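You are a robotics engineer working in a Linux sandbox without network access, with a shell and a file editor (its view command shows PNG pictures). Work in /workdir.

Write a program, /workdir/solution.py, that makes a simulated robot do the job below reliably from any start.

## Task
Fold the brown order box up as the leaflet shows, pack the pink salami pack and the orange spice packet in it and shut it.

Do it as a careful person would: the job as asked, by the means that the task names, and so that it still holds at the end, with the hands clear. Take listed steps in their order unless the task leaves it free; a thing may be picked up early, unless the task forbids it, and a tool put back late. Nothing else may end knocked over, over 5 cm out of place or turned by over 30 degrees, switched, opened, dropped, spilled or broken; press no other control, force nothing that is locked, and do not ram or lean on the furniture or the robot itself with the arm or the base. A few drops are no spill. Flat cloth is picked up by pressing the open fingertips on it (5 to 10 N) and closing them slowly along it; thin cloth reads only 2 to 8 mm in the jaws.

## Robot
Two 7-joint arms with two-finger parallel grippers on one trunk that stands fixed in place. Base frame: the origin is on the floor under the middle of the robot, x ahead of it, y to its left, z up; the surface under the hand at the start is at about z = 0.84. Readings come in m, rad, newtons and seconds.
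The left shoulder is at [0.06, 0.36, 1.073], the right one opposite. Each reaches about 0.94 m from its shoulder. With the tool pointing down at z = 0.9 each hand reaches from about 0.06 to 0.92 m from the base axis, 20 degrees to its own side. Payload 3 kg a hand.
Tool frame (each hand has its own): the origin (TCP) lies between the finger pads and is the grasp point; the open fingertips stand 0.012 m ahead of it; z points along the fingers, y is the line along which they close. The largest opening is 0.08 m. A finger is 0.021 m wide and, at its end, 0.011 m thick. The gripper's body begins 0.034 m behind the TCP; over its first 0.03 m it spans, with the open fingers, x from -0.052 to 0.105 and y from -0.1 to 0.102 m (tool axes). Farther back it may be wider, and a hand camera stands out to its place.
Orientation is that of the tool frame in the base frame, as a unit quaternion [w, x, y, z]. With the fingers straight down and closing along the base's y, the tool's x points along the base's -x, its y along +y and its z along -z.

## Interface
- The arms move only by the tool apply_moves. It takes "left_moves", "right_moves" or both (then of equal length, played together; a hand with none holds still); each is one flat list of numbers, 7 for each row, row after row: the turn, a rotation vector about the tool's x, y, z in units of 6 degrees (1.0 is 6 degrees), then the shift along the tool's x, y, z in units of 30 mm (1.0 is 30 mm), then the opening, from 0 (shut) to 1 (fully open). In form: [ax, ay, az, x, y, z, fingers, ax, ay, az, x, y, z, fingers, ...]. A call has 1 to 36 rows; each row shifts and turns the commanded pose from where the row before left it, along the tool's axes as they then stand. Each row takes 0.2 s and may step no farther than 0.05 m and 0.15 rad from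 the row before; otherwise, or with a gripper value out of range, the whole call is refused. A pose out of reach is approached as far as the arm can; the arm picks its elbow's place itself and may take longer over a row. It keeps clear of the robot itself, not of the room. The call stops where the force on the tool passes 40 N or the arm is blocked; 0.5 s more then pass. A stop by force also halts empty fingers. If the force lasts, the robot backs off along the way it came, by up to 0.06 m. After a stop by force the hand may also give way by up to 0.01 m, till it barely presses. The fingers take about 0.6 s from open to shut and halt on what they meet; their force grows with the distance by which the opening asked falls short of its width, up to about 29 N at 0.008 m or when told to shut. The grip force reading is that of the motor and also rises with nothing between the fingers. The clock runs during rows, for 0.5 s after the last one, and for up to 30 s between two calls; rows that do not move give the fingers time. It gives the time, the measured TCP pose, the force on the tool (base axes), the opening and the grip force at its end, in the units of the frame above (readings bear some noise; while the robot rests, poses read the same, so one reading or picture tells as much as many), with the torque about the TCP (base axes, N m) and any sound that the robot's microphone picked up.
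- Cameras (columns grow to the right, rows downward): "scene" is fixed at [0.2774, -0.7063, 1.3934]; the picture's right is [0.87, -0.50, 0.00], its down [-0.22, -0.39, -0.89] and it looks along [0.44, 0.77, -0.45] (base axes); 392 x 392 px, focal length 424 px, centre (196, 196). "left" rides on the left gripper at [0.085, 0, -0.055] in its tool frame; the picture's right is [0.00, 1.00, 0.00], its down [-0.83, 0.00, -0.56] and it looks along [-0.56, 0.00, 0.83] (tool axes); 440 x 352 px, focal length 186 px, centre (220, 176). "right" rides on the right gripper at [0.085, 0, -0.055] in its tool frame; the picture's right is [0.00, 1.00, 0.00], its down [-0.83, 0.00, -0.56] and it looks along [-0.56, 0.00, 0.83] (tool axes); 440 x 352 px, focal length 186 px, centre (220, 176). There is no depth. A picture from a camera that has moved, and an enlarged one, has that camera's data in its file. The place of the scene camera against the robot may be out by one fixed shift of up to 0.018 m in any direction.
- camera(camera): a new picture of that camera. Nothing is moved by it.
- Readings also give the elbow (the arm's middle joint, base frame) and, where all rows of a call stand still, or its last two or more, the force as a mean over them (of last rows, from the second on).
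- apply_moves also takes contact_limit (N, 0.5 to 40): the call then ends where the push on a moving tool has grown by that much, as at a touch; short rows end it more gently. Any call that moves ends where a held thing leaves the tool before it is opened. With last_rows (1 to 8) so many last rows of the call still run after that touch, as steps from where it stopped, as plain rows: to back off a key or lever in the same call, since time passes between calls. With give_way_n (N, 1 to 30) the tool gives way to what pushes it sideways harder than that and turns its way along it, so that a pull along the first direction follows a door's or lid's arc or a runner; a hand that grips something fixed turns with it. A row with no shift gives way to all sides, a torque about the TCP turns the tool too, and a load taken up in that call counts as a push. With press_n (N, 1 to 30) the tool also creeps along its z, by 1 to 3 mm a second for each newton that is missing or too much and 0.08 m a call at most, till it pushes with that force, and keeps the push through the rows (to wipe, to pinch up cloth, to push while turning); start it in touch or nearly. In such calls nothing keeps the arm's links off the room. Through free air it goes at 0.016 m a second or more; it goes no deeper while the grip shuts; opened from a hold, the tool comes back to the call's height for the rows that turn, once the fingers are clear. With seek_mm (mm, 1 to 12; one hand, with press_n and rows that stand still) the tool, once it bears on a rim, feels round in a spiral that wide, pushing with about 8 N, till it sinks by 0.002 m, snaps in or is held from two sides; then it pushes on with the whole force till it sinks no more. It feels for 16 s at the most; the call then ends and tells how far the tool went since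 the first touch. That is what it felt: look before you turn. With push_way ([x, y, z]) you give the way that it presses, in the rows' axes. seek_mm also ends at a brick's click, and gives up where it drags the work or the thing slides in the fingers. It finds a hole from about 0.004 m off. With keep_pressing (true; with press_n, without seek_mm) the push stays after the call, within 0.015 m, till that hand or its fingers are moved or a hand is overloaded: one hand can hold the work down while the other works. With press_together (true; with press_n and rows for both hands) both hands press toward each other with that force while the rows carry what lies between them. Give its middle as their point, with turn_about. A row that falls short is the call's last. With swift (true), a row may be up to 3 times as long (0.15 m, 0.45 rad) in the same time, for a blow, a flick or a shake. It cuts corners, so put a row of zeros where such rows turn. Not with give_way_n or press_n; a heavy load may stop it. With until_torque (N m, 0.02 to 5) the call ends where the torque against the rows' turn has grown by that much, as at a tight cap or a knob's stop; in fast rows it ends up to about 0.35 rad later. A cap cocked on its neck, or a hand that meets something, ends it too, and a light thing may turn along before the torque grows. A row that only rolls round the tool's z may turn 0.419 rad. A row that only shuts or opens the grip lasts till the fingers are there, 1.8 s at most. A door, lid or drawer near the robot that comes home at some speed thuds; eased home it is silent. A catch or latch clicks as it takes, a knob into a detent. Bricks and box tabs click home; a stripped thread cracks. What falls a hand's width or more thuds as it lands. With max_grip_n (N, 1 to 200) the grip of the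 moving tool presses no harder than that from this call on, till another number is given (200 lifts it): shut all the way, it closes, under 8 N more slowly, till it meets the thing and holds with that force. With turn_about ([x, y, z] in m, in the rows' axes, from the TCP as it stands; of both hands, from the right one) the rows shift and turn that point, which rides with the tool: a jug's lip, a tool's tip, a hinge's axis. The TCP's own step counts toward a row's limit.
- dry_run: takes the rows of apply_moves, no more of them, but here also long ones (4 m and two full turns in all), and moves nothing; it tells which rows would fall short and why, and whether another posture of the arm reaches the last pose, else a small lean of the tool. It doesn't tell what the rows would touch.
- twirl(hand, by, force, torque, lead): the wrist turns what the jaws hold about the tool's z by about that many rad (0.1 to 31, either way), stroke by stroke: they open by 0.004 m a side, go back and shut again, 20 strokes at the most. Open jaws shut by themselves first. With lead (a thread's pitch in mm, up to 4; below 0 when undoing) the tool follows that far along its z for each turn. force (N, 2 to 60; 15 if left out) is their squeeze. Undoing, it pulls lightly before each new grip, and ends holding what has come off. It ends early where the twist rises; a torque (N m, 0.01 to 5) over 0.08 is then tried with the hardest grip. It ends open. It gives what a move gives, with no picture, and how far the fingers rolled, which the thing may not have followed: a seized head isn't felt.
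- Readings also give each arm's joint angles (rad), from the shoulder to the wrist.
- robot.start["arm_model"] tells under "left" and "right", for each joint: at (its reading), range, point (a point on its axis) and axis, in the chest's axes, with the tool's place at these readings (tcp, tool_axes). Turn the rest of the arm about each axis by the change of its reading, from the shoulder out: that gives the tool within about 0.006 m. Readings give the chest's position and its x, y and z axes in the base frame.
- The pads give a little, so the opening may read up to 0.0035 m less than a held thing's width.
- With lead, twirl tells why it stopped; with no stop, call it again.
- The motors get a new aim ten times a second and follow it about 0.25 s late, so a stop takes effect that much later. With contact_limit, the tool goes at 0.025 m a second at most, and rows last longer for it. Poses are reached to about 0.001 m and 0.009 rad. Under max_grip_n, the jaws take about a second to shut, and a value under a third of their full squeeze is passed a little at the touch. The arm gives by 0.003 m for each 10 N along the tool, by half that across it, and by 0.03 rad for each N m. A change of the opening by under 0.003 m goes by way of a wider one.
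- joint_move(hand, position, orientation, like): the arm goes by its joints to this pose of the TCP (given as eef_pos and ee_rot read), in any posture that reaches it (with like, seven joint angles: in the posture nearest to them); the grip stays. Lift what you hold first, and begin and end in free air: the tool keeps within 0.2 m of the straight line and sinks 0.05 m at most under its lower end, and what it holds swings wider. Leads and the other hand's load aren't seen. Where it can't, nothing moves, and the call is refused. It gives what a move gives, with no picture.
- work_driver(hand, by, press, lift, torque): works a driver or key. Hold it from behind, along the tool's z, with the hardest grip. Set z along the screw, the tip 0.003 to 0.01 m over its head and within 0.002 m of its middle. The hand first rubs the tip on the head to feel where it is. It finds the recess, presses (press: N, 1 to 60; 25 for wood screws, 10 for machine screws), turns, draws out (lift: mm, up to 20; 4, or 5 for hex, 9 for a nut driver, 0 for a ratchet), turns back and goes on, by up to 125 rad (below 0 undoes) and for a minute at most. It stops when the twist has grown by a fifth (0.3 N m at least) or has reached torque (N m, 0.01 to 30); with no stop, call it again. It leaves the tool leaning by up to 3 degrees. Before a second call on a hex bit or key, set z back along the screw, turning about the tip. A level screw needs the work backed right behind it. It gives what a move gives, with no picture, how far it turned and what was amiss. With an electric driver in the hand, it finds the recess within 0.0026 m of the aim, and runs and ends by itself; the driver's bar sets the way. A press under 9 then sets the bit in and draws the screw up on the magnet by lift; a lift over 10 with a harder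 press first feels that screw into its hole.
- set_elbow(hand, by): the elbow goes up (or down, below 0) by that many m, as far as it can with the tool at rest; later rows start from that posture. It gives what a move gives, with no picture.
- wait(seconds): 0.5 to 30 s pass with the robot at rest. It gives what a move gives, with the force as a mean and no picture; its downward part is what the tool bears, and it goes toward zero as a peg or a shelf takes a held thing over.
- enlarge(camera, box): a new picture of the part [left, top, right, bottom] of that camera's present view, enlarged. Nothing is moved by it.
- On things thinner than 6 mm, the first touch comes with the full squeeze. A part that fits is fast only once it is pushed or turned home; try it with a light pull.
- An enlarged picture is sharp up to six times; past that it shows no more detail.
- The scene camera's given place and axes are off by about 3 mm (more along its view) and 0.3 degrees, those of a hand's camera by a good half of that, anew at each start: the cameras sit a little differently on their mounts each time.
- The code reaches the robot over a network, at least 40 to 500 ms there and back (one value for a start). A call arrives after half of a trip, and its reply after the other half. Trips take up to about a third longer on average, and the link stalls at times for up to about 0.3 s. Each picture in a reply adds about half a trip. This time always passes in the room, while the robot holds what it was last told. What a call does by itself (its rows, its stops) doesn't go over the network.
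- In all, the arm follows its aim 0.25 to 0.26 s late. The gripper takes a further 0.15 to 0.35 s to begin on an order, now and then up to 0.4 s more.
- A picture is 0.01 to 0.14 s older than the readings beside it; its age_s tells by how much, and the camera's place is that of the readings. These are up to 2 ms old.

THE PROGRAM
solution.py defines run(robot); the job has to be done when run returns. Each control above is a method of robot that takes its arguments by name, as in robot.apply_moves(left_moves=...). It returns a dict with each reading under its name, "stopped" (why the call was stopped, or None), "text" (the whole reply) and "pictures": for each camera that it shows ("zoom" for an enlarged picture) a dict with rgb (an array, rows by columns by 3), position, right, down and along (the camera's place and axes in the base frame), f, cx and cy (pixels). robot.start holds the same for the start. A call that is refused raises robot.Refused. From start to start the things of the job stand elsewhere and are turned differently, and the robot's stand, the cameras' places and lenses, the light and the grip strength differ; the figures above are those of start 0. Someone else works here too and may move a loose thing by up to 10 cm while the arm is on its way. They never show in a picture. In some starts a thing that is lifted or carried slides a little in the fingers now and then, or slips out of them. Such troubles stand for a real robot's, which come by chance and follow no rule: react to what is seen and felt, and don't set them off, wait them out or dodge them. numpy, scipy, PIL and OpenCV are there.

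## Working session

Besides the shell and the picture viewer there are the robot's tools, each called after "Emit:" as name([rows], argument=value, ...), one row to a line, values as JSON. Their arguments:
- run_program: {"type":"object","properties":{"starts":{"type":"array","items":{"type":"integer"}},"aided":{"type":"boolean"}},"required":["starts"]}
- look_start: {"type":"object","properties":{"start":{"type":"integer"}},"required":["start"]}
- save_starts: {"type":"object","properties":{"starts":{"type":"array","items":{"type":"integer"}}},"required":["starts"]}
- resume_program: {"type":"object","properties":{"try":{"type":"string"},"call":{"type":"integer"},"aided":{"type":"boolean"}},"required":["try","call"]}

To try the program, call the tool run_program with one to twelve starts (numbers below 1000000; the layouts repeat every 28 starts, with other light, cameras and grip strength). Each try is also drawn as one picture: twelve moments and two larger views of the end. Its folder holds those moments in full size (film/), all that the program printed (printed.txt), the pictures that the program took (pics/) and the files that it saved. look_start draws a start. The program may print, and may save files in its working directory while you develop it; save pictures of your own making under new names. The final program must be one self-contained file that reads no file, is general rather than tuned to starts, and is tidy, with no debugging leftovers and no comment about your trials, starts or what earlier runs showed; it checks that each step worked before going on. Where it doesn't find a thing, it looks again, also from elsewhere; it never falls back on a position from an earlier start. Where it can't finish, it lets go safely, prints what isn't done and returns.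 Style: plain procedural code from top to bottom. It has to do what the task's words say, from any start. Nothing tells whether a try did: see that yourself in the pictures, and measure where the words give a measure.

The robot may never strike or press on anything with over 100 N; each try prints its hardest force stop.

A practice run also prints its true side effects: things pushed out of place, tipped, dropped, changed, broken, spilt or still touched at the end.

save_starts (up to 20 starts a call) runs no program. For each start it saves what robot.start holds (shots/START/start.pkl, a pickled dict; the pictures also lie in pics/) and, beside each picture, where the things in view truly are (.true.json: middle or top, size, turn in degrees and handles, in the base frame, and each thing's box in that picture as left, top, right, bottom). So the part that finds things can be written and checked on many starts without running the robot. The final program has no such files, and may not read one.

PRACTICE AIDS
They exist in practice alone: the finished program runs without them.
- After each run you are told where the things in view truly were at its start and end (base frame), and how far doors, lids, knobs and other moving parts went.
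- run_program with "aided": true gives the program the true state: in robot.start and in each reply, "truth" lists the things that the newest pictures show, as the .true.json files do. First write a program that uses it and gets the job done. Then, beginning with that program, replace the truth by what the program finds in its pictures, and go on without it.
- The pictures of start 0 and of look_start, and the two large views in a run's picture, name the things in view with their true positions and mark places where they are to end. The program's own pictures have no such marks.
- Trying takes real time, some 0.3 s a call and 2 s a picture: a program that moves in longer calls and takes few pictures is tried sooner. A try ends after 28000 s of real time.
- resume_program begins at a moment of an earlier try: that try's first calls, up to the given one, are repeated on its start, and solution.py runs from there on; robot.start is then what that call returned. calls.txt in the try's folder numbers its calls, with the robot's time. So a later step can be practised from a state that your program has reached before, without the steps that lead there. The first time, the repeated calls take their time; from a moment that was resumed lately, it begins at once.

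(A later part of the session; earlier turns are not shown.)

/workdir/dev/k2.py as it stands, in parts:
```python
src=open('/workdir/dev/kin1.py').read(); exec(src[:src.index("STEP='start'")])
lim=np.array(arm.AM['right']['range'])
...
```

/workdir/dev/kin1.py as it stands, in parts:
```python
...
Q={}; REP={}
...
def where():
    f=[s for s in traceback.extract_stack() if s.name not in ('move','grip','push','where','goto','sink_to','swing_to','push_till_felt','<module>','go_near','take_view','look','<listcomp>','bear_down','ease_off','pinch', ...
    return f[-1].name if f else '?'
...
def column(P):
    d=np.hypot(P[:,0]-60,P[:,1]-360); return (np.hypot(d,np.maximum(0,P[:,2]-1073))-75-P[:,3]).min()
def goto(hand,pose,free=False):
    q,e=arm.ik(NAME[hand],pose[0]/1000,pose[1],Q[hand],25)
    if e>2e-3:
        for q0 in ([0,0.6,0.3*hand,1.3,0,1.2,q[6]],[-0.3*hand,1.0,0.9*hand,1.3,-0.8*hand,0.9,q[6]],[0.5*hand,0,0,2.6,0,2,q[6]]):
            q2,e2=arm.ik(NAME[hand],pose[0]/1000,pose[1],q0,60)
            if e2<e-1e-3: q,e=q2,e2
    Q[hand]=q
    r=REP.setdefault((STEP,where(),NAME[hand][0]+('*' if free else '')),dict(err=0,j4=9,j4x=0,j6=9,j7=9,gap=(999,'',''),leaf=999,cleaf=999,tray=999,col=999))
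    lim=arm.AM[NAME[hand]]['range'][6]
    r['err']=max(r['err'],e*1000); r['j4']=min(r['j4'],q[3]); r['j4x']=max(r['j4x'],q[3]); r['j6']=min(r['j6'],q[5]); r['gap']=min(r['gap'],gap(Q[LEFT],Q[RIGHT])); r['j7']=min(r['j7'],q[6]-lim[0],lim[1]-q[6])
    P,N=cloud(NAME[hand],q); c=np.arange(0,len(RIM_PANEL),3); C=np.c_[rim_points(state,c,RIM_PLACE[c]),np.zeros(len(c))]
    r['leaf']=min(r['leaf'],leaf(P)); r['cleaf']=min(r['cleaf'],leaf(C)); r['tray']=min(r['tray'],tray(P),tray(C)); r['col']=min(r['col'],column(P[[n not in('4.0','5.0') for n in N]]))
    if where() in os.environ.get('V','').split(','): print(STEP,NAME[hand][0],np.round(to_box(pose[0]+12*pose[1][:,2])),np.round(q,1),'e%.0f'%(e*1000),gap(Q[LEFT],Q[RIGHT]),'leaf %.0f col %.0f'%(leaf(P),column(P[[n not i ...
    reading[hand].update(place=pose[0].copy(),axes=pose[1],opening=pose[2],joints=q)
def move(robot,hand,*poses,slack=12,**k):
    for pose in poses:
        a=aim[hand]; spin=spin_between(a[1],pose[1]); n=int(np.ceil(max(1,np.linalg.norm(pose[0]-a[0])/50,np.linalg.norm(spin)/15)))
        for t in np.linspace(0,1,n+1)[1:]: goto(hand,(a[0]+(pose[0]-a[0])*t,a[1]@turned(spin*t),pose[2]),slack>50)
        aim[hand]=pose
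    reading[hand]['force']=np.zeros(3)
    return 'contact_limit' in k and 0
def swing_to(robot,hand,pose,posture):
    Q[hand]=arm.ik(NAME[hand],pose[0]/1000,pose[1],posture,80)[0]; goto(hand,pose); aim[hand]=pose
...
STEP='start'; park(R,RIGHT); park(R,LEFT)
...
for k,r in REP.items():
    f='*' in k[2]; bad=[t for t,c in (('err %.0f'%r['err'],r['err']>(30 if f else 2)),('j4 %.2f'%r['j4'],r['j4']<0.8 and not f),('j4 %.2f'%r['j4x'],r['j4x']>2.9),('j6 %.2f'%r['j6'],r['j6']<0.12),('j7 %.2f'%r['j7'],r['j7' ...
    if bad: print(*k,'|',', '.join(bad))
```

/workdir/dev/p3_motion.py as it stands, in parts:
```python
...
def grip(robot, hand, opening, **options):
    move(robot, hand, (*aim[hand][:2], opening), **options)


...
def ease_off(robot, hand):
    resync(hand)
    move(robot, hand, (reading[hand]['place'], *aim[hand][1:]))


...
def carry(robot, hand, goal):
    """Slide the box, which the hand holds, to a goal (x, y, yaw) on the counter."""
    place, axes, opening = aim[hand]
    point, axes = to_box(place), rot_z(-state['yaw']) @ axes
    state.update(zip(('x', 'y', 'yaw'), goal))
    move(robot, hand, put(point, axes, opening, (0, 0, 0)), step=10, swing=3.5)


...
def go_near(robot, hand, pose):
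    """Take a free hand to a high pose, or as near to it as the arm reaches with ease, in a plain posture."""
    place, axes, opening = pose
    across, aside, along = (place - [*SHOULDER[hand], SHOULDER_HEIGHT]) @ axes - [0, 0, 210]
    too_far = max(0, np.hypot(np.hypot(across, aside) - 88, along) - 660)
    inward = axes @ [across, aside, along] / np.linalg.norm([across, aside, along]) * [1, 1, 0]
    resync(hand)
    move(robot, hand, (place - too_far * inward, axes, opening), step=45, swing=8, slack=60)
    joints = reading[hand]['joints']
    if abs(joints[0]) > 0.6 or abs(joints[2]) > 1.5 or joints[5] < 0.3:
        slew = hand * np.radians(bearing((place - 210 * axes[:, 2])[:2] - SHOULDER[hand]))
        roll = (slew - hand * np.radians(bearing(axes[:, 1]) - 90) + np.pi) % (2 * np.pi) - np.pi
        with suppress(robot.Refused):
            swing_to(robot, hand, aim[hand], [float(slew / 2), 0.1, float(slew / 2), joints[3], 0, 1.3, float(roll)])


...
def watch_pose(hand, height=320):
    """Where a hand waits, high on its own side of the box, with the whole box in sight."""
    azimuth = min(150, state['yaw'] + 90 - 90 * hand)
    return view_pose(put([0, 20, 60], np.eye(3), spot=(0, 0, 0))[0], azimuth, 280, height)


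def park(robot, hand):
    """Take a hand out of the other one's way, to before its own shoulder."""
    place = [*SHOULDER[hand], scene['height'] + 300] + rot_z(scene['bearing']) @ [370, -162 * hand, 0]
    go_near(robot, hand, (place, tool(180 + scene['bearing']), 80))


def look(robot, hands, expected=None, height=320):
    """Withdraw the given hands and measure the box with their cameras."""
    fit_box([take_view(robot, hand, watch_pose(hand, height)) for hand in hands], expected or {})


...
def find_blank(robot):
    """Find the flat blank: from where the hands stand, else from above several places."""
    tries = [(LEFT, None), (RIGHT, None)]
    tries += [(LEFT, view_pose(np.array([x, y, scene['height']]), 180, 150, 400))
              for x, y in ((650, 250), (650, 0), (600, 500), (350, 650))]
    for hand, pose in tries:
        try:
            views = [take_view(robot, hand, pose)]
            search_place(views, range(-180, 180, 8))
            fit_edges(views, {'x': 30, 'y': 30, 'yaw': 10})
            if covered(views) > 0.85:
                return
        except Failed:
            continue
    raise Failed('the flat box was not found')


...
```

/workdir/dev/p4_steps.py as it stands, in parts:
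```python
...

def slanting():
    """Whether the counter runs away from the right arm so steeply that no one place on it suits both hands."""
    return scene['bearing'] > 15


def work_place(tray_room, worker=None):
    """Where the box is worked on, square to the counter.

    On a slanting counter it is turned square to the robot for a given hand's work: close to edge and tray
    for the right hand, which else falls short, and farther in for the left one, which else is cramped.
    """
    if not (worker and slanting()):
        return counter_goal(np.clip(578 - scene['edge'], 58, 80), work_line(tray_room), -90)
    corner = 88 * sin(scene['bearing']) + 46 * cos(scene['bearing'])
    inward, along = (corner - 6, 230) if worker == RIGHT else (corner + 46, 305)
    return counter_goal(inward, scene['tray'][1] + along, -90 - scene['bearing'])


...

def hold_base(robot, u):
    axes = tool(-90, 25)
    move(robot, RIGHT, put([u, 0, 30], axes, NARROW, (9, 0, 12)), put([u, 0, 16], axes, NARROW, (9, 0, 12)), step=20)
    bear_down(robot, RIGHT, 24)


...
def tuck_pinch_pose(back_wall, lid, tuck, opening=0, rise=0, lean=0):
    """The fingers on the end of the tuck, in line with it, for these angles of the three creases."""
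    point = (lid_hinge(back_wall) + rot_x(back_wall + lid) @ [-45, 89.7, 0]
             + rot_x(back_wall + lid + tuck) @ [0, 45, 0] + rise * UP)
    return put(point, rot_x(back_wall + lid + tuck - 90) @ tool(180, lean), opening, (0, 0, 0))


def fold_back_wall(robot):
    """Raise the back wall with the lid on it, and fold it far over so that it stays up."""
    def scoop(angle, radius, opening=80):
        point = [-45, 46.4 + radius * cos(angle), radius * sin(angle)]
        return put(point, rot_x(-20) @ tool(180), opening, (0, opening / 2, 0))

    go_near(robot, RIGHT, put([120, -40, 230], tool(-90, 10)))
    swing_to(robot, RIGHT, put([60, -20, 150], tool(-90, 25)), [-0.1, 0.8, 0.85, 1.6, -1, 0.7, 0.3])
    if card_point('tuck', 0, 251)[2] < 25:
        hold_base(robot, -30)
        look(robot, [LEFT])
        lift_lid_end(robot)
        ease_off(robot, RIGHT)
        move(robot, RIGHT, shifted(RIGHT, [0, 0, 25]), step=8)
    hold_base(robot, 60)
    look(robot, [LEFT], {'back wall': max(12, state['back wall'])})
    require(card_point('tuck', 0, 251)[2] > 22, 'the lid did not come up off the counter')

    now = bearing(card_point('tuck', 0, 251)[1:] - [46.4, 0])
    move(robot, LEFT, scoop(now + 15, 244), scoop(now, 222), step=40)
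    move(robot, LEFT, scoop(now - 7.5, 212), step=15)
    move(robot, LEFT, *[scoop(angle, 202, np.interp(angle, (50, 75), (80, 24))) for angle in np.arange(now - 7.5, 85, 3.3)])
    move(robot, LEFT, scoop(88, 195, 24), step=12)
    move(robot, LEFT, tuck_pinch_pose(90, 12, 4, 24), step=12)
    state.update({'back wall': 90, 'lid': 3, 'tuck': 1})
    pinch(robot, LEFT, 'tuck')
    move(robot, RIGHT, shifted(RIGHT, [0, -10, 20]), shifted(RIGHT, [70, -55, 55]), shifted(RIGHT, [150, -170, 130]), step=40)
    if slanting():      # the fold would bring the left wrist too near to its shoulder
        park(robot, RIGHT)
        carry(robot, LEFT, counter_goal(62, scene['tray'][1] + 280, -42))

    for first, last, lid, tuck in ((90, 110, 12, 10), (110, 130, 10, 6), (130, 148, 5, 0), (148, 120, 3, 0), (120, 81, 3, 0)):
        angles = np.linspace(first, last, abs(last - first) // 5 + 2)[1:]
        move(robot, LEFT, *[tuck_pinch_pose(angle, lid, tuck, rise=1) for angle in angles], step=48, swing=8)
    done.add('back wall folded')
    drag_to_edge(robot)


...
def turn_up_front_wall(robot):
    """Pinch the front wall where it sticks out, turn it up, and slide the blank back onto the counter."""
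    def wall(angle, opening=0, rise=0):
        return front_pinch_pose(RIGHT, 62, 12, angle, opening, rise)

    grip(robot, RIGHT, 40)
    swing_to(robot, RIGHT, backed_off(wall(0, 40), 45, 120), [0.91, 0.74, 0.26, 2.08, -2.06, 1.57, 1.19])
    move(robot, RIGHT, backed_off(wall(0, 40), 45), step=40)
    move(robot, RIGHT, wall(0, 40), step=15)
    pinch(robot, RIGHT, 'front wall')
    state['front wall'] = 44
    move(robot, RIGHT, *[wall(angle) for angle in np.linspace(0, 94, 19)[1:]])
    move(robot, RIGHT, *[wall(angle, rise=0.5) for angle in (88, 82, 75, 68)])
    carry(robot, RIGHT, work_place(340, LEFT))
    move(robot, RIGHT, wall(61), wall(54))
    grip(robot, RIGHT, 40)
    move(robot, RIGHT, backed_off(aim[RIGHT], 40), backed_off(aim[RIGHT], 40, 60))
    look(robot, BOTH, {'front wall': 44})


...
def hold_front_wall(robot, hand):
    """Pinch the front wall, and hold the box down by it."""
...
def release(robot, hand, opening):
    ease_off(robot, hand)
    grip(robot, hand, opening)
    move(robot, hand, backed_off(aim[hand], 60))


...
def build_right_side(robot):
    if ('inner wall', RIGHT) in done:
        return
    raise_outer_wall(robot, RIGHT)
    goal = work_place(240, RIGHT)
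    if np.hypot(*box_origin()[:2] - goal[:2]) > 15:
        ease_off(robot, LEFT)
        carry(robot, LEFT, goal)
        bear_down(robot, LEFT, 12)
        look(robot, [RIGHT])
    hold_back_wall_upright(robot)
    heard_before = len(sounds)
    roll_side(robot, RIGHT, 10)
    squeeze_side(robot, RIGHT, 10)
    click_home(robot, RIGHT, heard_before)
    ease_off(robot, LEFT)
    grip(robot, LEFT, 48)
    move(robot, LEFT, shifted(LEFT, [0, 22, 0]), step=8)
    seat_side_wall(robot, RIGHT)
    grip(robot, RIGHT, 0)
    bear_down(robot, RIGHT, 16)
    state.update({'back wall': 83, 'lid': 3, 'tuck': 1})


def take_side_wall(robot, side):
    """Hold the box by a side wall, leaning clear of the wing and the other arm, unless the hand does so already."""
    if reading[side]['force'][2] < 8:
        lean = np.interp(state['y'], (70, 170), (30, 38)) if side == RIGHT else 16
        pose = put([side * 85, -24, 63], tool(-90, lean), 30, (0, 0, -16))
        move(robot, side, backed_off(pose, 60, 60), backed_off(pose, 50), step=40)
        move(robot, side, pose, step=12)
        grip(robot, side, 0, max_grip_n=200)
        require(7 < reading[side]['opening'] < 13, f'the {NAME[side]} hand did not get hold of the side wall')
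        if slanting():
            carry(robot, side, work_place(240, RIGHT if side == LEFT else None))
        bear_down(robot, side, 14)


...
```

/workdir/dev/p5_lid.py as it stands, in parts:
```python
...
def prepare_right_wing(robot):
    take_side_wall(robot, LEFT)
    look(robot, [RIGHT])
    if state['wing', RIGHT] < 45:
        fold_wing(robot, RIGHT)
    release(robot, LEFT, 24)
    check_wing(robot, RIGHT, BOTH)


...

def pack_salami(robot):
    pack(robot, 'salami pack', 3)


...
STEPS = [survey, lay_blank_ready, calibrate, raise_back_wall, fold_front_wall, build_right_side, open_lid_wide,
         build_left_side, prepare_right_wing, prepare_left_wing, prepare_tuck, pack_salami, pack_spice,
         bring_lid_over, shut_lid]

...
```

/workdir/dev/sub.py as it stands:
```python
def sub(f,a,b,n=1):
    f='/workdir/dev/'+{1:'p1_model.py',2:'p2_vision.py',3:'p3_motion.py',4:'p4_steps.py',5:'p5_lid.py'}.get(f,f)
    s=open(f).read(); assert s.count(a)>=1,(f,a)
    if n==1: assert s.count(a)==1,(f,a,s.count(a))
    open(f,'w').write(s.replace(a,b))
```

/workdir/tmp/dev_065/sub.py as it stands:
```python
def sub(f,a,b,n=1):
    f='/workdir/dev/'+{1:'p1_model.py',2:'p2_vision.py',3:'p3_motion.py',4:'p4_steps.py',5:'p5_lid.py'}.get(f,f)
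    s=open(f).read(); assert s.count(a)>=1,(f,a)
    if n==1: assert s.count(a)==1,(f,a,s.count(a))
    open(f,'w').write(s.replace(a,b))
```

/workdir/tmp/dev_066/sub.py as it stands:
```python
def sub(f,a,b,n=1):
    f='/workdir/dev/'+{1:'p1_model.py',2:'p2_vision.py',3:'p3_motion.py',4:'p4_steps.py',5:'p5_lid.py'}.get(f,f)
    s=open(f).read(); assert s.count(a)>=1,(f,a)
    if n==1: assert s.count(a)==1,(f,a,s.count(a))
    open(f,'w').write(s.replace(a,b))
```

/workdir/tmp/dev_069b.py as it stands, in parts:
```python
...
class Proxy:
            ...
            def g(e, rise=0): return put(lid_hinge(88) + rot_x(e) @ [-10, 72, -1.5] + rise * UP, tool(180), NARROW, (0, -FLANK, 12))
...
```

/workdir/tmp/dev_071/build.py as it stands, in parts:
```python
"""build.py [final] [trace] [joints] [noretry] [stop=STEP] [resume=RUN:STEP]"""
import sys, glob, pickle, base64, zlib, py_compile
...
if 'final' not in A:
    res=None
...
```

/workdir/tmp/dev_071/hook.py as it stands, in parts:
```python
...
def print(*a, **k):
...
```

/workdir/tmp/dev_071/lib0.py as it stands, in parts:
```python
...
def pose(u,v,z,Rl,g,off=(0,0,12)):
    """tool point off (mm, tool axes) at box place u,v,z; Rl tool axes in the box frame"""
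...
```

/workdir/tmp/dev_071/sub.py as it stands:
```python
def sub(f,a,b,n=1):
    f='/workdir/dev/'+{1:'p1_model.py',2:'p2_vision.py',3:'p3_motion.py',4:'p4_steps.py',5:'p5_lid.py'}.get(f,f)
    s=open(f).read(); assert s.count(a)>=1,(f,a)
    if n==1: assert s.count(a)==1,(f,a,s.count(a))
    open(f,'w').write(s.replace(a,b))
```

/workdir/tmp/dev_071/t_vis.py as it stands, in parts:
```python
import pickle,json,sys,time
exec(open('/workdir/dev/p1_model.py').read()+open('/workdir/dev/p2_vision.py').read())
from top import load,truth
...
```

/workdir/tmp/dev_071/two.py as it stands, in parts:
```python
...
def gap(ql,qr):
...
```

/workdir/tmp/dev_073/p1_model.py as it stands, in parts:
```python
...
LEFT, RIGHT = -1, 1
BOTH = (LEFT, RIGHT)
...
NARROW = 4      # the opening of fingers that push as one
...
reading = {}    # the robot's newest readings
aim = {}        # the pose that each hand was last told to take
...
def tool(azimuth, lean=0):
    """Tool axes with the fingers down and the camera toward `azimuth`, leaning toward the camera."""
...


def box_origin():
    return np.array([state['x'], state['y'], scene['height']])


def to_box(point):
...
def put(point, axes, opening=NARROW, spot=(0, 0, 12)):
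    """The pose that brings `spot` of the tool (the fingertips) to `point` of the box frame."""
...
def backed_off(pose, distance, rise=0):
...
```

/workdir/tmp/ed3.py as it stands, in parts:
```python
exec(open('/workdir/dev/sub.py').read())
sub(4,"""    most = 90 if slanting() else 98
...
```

```bash
cd /workdir; cat > tmp/ed4.py <<'E'
exec(open('/workdir/dev/sub.py').read())
sub(4,'''def hold_base(robot, u):
    axes = tool(-90, 25)
    move(robot, RIGHT, put([u, 0, 30], axes, NARROW, (9, 0, 12)), put([u, 0, 16], axes, NARROW, (9, 0, 12)), step=20)
''','''def hold_base(robot, u, v):
    axes = tool(-90, 25)
    move(robot, RIGHT, put([u, v, 30], axes, NARROW, (9, 0, 12)), put([u, v, 16], axes, NARROW, (9, 0, 12)), step=20)
''')
sub(4,"hold_base(robot, -30)","hold_base(robot, -30, 0)")
sub(4,"hold_base(robot, 60)","hold_base(robot, 52, -20)")
sub(4,"put([60, -20, 150], tool(-90, 25))","put([52, -30, 150], tool(-90, 25))")
sub(4,"tuck_pinch_pose(90, 12, 4, 24), step=12)","tuck_pinch_pose(83, 10, 3, 24), step=12)")
sub(4,"state.update({'back wall': 90, 'lid': 3, 'tuck': 1})\n    pinch","state.update({'back wall': 83, 'lid': 3, 'tuck': 1})\n    pinch")
sub(3,'''    for hand, pose in tries:
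        try:
''','''    for hand, pose in tries:
        try:
            if pose:
                park(robot, RIGHT)
''')
E
python3 tmp/ed4.py; python3 - <<'E'
s=open('/workdir/dev/kin1.py').read()
s=s.replace("""    reading[hand].update(place=pose[0].copy()""","""    cl=column(P[[n not in('4.0','5.0') for n in N]]); g=gap(Q[LEFT],Q[RIGHT])
    for tag,val in (('col',cl),('gap',g[0]),('j4',q[3]),('j4x',-q[3])):
        if val<r.get('w'+tag,(999,))[0]: r['w'+tag]=(val,f"{np.round(to_box(pose[0]+12*pose[1][:,2]))} {np.round(q,1)} base {np.round(pose[0])}")
    reading[hand].update(place=pose[0].copy()""")
s=s.replace("""    if bad: print(*k,'|',', '.join(bad))""","""    if bad: print(*k,'|',', '.join(bad),*['\\n      %s: %s'%(t,r['w'+t][1]) for t,lim in (('col',40),('gap',12),('j4',0.75),('j4x',-2.98)) if r['w'+t][0]<lim and not f])""")
s=s.replace("r[n]<20) for n in('leaf','cleaf','tray','col')]","r[n]<m) for n,m in(('leaf',20),('cleaf',12),('tray',10),('col',45))]").replace("r['gap'][0]<35","r['gap'][0]<14").replace("r['j4x']>2.9)","r['j4x']>2.96)")
open('/workdir/dev/kin1.py','w').write(s)
E
python3 dev/kin1.py
```

```text
ready [342. 463.  -8.] work [349. 471. -46.] [421. 493. -90.] [435. 403. -90.]
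fold_front_wall turn_up_front_wall r | col 2 
      col: [ 68. -92.  64.] [ 1.1  1.   0.4  1.1 -1.1  0.9  0.3] base [322. 423. 914.]
fold_front_wall fold_front_wall l | j4 3.03 
      j4x: [ -20. -126.  110.] [-0.7 -0.7  0.1  3.   0.1  0.8 -0.7] base [295. 513. 962.]
build_right_side hold_back_wall_upright l | leaf 17
build_left_side roll_side l | gap (5, 'body', 'block') 
      gap: [-77. -12.  53.] [ 0.2 -0.2 -0.8  2.7 -0.2  0.6 -0.4] base [409. 570. 905.]
build_left_side seat_side_wall l | gap (12, 'body', 'block')
build_left_side release l | gap (13, 'body', 'block')
prepare_right_wing fold_wing r | gap (10, '5.7', '7.0') 
      gap: [ 77.  57. 115.] [ 1.   0.9  0.1  1.  -0.4  1.1  1.2] base [489. 326. 967.]
prepare_right_wing release l | j4 2.97
prepare_left_wing fold_wing l | j4 3.04 
      j4x: [-80.  58. 115.] [-0.7 -0.6  0.1  3.   0.2  0.4 -0.1] base [333. 567. 967.]
prepare_tuck carry r | j4 0.69, col 43 
      j4: [85. -7. 41.] [ 1.2  1.2  0.1  0.7 -0.8  1.1  1.6] base [407. 408. 890.]
prepare_tuck release r | j4 0.69, col 11 
      col: [ 85. -44.  88.] [ 1.3  1.1  0.1  0.9 -0.8  1.2  1.6] base [370. 408. 938.] 
      j4: [85. -7. 41.] [ 1.2  1.2  0.1  0.7 -0.8  1.1  1.6] base [407. 408. 890.]
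```

```bash
cd /workdir; cat > tmp/ed5.py <<'E'
exec(open('/workdir/dev/sub.py').read())
sub(3,'''    """Take a free hand to a high pose, or as near to it as the arm reaches with ease, in a plain posture."""
''','''    """Take a free hand to a high pose, or as near to it as the arm reaches with ease, in a plain posture.

    On a slanting counter the left arm is cramped, and keeps its elbow out, away from the right arm.
    """
''')
sub(3,'''    joints = reading[hand]['joints']
    if abs(joints[0]) > 0.6 or abs(joints[2]) > 1.5 or joints[5] < 0.3:
''','''    joints, elbow_out = reading[hand]['joints'], hand == LEFT and slanting()
    if not (0 if elbow_out else -0.6) < joints[0] < 0.6 or abs(joints[2]) > 1.5 or joints[5] < 0.3:
''')
sub(3,'''        with suppress(robot.Refused):
            swing_to(robot, hand, aim[hand], [float(slew / 2), 0.1, float(slew / 2), joints[3], 0, 1.3, float(roll)])
''','''        upper_arm = [0.25, -1.1, slew - 0.1] if elbow_out else [slew / 2, 0.1, slew / 2]
        with suppress(robot.Refused):
            swing_to(robot, hand, aim[hand], np.array([*upper_arm, joints[3], 0, 1.3, roll]).tolist())
''')
s=open('/workdir/dev/p4_steps.py').read(); a=s.index('def slanting'); b=s.index('def work_place'); t=s[a:b]
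sub(4,t,'')
sub(1,'def box_origin():',t+'def box_origin():')
sub(4,'''    move(robot, RIGHT, wall(61), wall(54))
    grip(robot, RIGHT, 40)
    move(robot, RIGHT, backed_off(aim[RIGHT], 40), backed_off(aim[RIGHT], 40, 60))
''','''    if not slanting():      # there the wrist would come too near to the left shoulder
        move(robot, RIGHT, wall(61), wall(54))
    grip(robot, RIGHT, 60 if slanting() else 40)
    move(robot, RIGHT, backed_off(aim[RIGHT], 40), backed_off(aim[RIGHT], 40, 60))
''')
sub(4,'''def take_side_wall(robot, side):
    """Hold the box by a side wall, leaning clear of the wing and the other arm, unless the hand does so already."""
''','''def take_side_wall(robot, side, worker=None):
    """Hold the box by a side wall, leaning clear of the wing and the other arm, unless the hand does so already."""
''')
sub(4,"work_place(240, RIGHT if side == LEFT else None)","work_place(240, worker)")
sub(5,'''    take_side_wall(robot, LEFT)
    look(robot, [RIGHT])''','''    take_side_wall(robot, LEFT, worker=RIGHT)
    look(robot, [RIGHT])''')
sub(5,'''    if slanting():
        go_near(robot, LEFT, watch_pose(LEFT))
        ease_off(robot, RIGHT)
        carry(robot, RIGHT, work_place(240, LEFT))
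''','')
sub(5,'''def pack_salami(robot):''','''def place_for_packing(robot):
    if slanting():
        take_side_wall(robot, LEFT, worker=LEFT)
        release(robot, LEFT, 24)
        look(robot, BOTH)


def pack_salami(robot):''')
sub(5,'''prepare_left_wing, prepare_tuck, pack_salami, pack_spice,
         bring_lid_over, shut_lid]''','''prepare_left_wing, prepare_tuck, place_for_packing, pack_salami,
         pack_spice, bring_lid_over, shut_lid]''')
E
python3 tmp/ed5.py; python3 - <<'E'
s=open('/workdir/dev/kin1.py').read()
s=s.replace("""    for tag,val in""","""    if os.environ.get('Q') and hand==LEFT and r.setdefault('n',0)==0: r['n']=1; print(STEP,where(),np.round(q,1))
    r['q0']=(min(q[0],r.get('q0',(9,))[0]),max(q[0],r.get('q0',(0,-9))[1])); r['q1']=min(q[1],r.get('q1',9))
    for tag,val in""")
s=s.replace("""(f"gap {r['gap']}",""","""('q0 %.1f..%.1f'%r['q0'],k[2][0]=='l' and (r['q0'][0]<-0.7 or r['q0'][1]>0.75)),('q1 %.2f'%r['q1'],r['q1']<-1.6),(f"gap {r['gap']}",""")
open('/workdir/dev/kin1.py','w').write(s)
E
python3 dev/kin1.py
```

```text
ready [342. 463.  -8.] work [349. 471. -46.] [421. 493. -90.] [435. 403. -90.]
raise_back_wall fold_back_wall l | q0 0.0..0.8
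fold_front_wall turn_up_front_wall r | col 39 
      col: [ 60. -85.   2.] [ 1.1  0.9  0.3  1.7 -2.6  1.2  1.1] base [291. 366. 842.]
fold_front_wall turn_up_front_wall l* | q0 0.6..1.1
fold_front_wall fold_front_wall l | j4 3.03, q0 -0.3..2.0 
      j4x: [ -20. -115.   22.] [ 1.9  0.5 -2.3  3.   0.7  0.5 -1. ] base [306. 513. 874.]
fold_front_wall fold_front_wall l* | q0 1.7..1.7
build_right_side hold_front_wall l | q0 0.4..0.8
build_right_side carry l | q0 0.8..0.8
build_right_side release l | q0 0.6..0.8
build_right_side hold_back_wall_upright l | q0 0.5..0.8, leaf 17
open_lid_wide open_lid_wide l | q0 -0.2..1.0
build_left_side raise_outer_wall l* | q0 -0.1..1.4
build_left_side fold_back_ear l | q0 0.3..1.1
build_left_side fold_front_ear l | q0 0.8..1.2
build_left_side roll_side l | gap (5, 'body', 'block') 
      gap: [-77. -12.  53.] [ 0.3 -0.2 -0.9  2.7 -0.2  0.6 -0.4] base [409. 570. 905.]
build_left_side seat_side_wall l | gap (12, 'body', 'block')
build_left_side release l | gap (13, 'body', 'block')
build_left_side build_left_side l* | q0 0.4..0.9
prepare_right_wing carry l | j6 0.09
prepare_right_wing release l | j4 2.98, j6 0.09 
      j4x: [-85. -33.  94.] [-0.1 -0.5 -0.3  3.  -0.1  0.3 -0.4] base [399. 488. 945.]
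prepare_left_wing fold_wing l | j4 3.03 
      j4x: [-72.  59. 118.] [-0.2 -0.7 -0.7  3.  -0.4  0.4  0.3] base [338. 564. 970.]
place_for_packing take_side_wall l | err 170, j4 3.04, q0 -0.3..2.2 
      j4x: [-98. -25. 182.] [ 1.8  1.5 -2.5  3.   0.9  1.3 -0.8] base [ 261.  523. 1033.]
place_for_packing carry l | j4 3.02, q0 1.2..1.6, gap (-32, '5.0', 'body') 
      gap: [-85. -16.  36.] [ 1.2  1.  -1.6  2.7  1.6  1.1 -1.6] base [401. 578. 888.] 
      j4x: [ -47. -100.   36.] [ 1.6  1.1 -1.7  3.   1.6  1.  -1.1] base [318. 539. 888.]
place_for_packing release l | q0 1.2..1.3, gap (-32, '5.0', 'body') 
      gap: [-85. -16.  36.] [ 1.2  1.  -1.6  2.7  1.6  1.1 -1.6] base [401. 578. 888.]
place_for_packing place_for_packing l* | q0 0.8..1.2, gap (12, '5.0', 'body')
```

```bash
cd /workdir; cat > tmp/ed6.py <<'E'
exec(open('/workdir/dev/sub.py').read())
sub(3,'''    """Take a free hand to a high pose, or as near to it as the arm reaches with ease, in a plain posture.

    On a slanting counter the left arm is cramped, and keeps its elbow out, away from the right arm.
    """
''','''    """Take a free hand to a high pose, or as near to it as the arm reaches with ease, in a plain posture."""
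''')
sub(3,'''    joints, elbow_out = reading[hand]['joints'], hand == LEFT and slanting()
    if not (0 if elbow_out else -0.6) < joints[0] < 0.6 or abs(joints[2]) > 1.5 or joints[5] < 0.3:
''','''    joints = reading[hand]['joints']
    if abs(joints[0]) > 0.6 or abs(joints[2]) > 1.5 or joints[5] < 0.3:
''')
sub(3,'''        upper_arm = [0.25, -1.1, slew - 0.1] if elbow_out else [slew / 2, 0.1, slew / 2]
        with suppress(robot.Refused):
            swing_to(robot, hand, aim[hand], np.array([*upper_arm, joints[3], 0, 1.3, roll]).tolist())
''','''        with suppress(robot.Refused):
            swing_to(robot, hand, aim[hand], [float(slew / 2), 0.1, float(slew / 2), joints[3], 0, 1.3, float(roll)])
''')
s=open('/workdir/dev/p1_model.py').read(); a=s.index('def slanting'); b=s.index('def box_origin'); t=s[a:b]
sub(1,t,'')
sub(4,'def work_place(',t+'def work_place(')
sub(5,'''        take_side_wall(robot, LEFT, worker=LEFT)
        release(robot, LEFT, 24)
''','''        hold_front_wall(robot, RIGHT)
        release(robot, RIGHT, 32)
''')
sub(4,"hold_base(robot, -30, 0)","hold_base(robot, -14, -8)")
E
python3 tmp/ed6.py; sed -i "s/('col',45))/('col',65))/" dev/kin1.py; python3 dev/kin1.py; python3 dev/build.py joints
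```

```text
ready [342. 463.  -8.] work [349. 471. -46.] [421. 493. -90.] [435. 403. -90.]
raise_back_wall fold_back_wall l | q0 -0.1..0.9
fold_front_wall turn_up_front_wall r | col 39 
      col: [ 60. -85.   2.] [ 1.1  0.9  0.3  1.7 -2.6  1.2  1.1] base [291. 366. 842.]
fold_front_wall carry r | col 50
fold_front_wall turn_up_front_wall l* | q0 0.5..1.0
fold_front_wall fold_front_wall l | j4 3.03, q0 -0.7..1.9 
      j4x: [ -20. -126.  110.] [-0.7 -0.7  0.1  3.   0.1  0.8 -0.7] base [295. 513. 962.]
fold_front_wall fold_front_wall l* | q0 1.6..1.6
build_right_side hold_back_wall_upright l | leaf 17
build_left_side roll_side l | gap (5, 'body', 'block') 
      gap: [-77. -12.  53.] [ 0.2 -0.2 -0.8  2.7 -0.2  0.6 -0.4] base [409. 570. 905.]
build_left_side seat_side_wall l | gap (12, 'body', 'block')
build_left_side release l | gap (13, 'body', 'block')
build_left_side build_left_side l* | q0 0.3..0.8
prepare_right_wing fold_wing r | gap (10, '5.7', '7.0') 
      gap: [ 77.  57. 115.] [ 1.   0.9  0.1  1.  -0.4  1.1  1.2] base [489. 326. 967.]
prepare_right_wing release l | j4 2.97
prepare_left_wing fold_wing l | j4 3.04, q0 -0.7..0.3, col 65 
      j4x: [-80.  58. 115.] [-0.7 -0.6  0.1  3.   0.2  0.4 -0.1] base [333. 567. 967.]
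place_for_packing place_for_packing l* | q0 0.4..1.1
```

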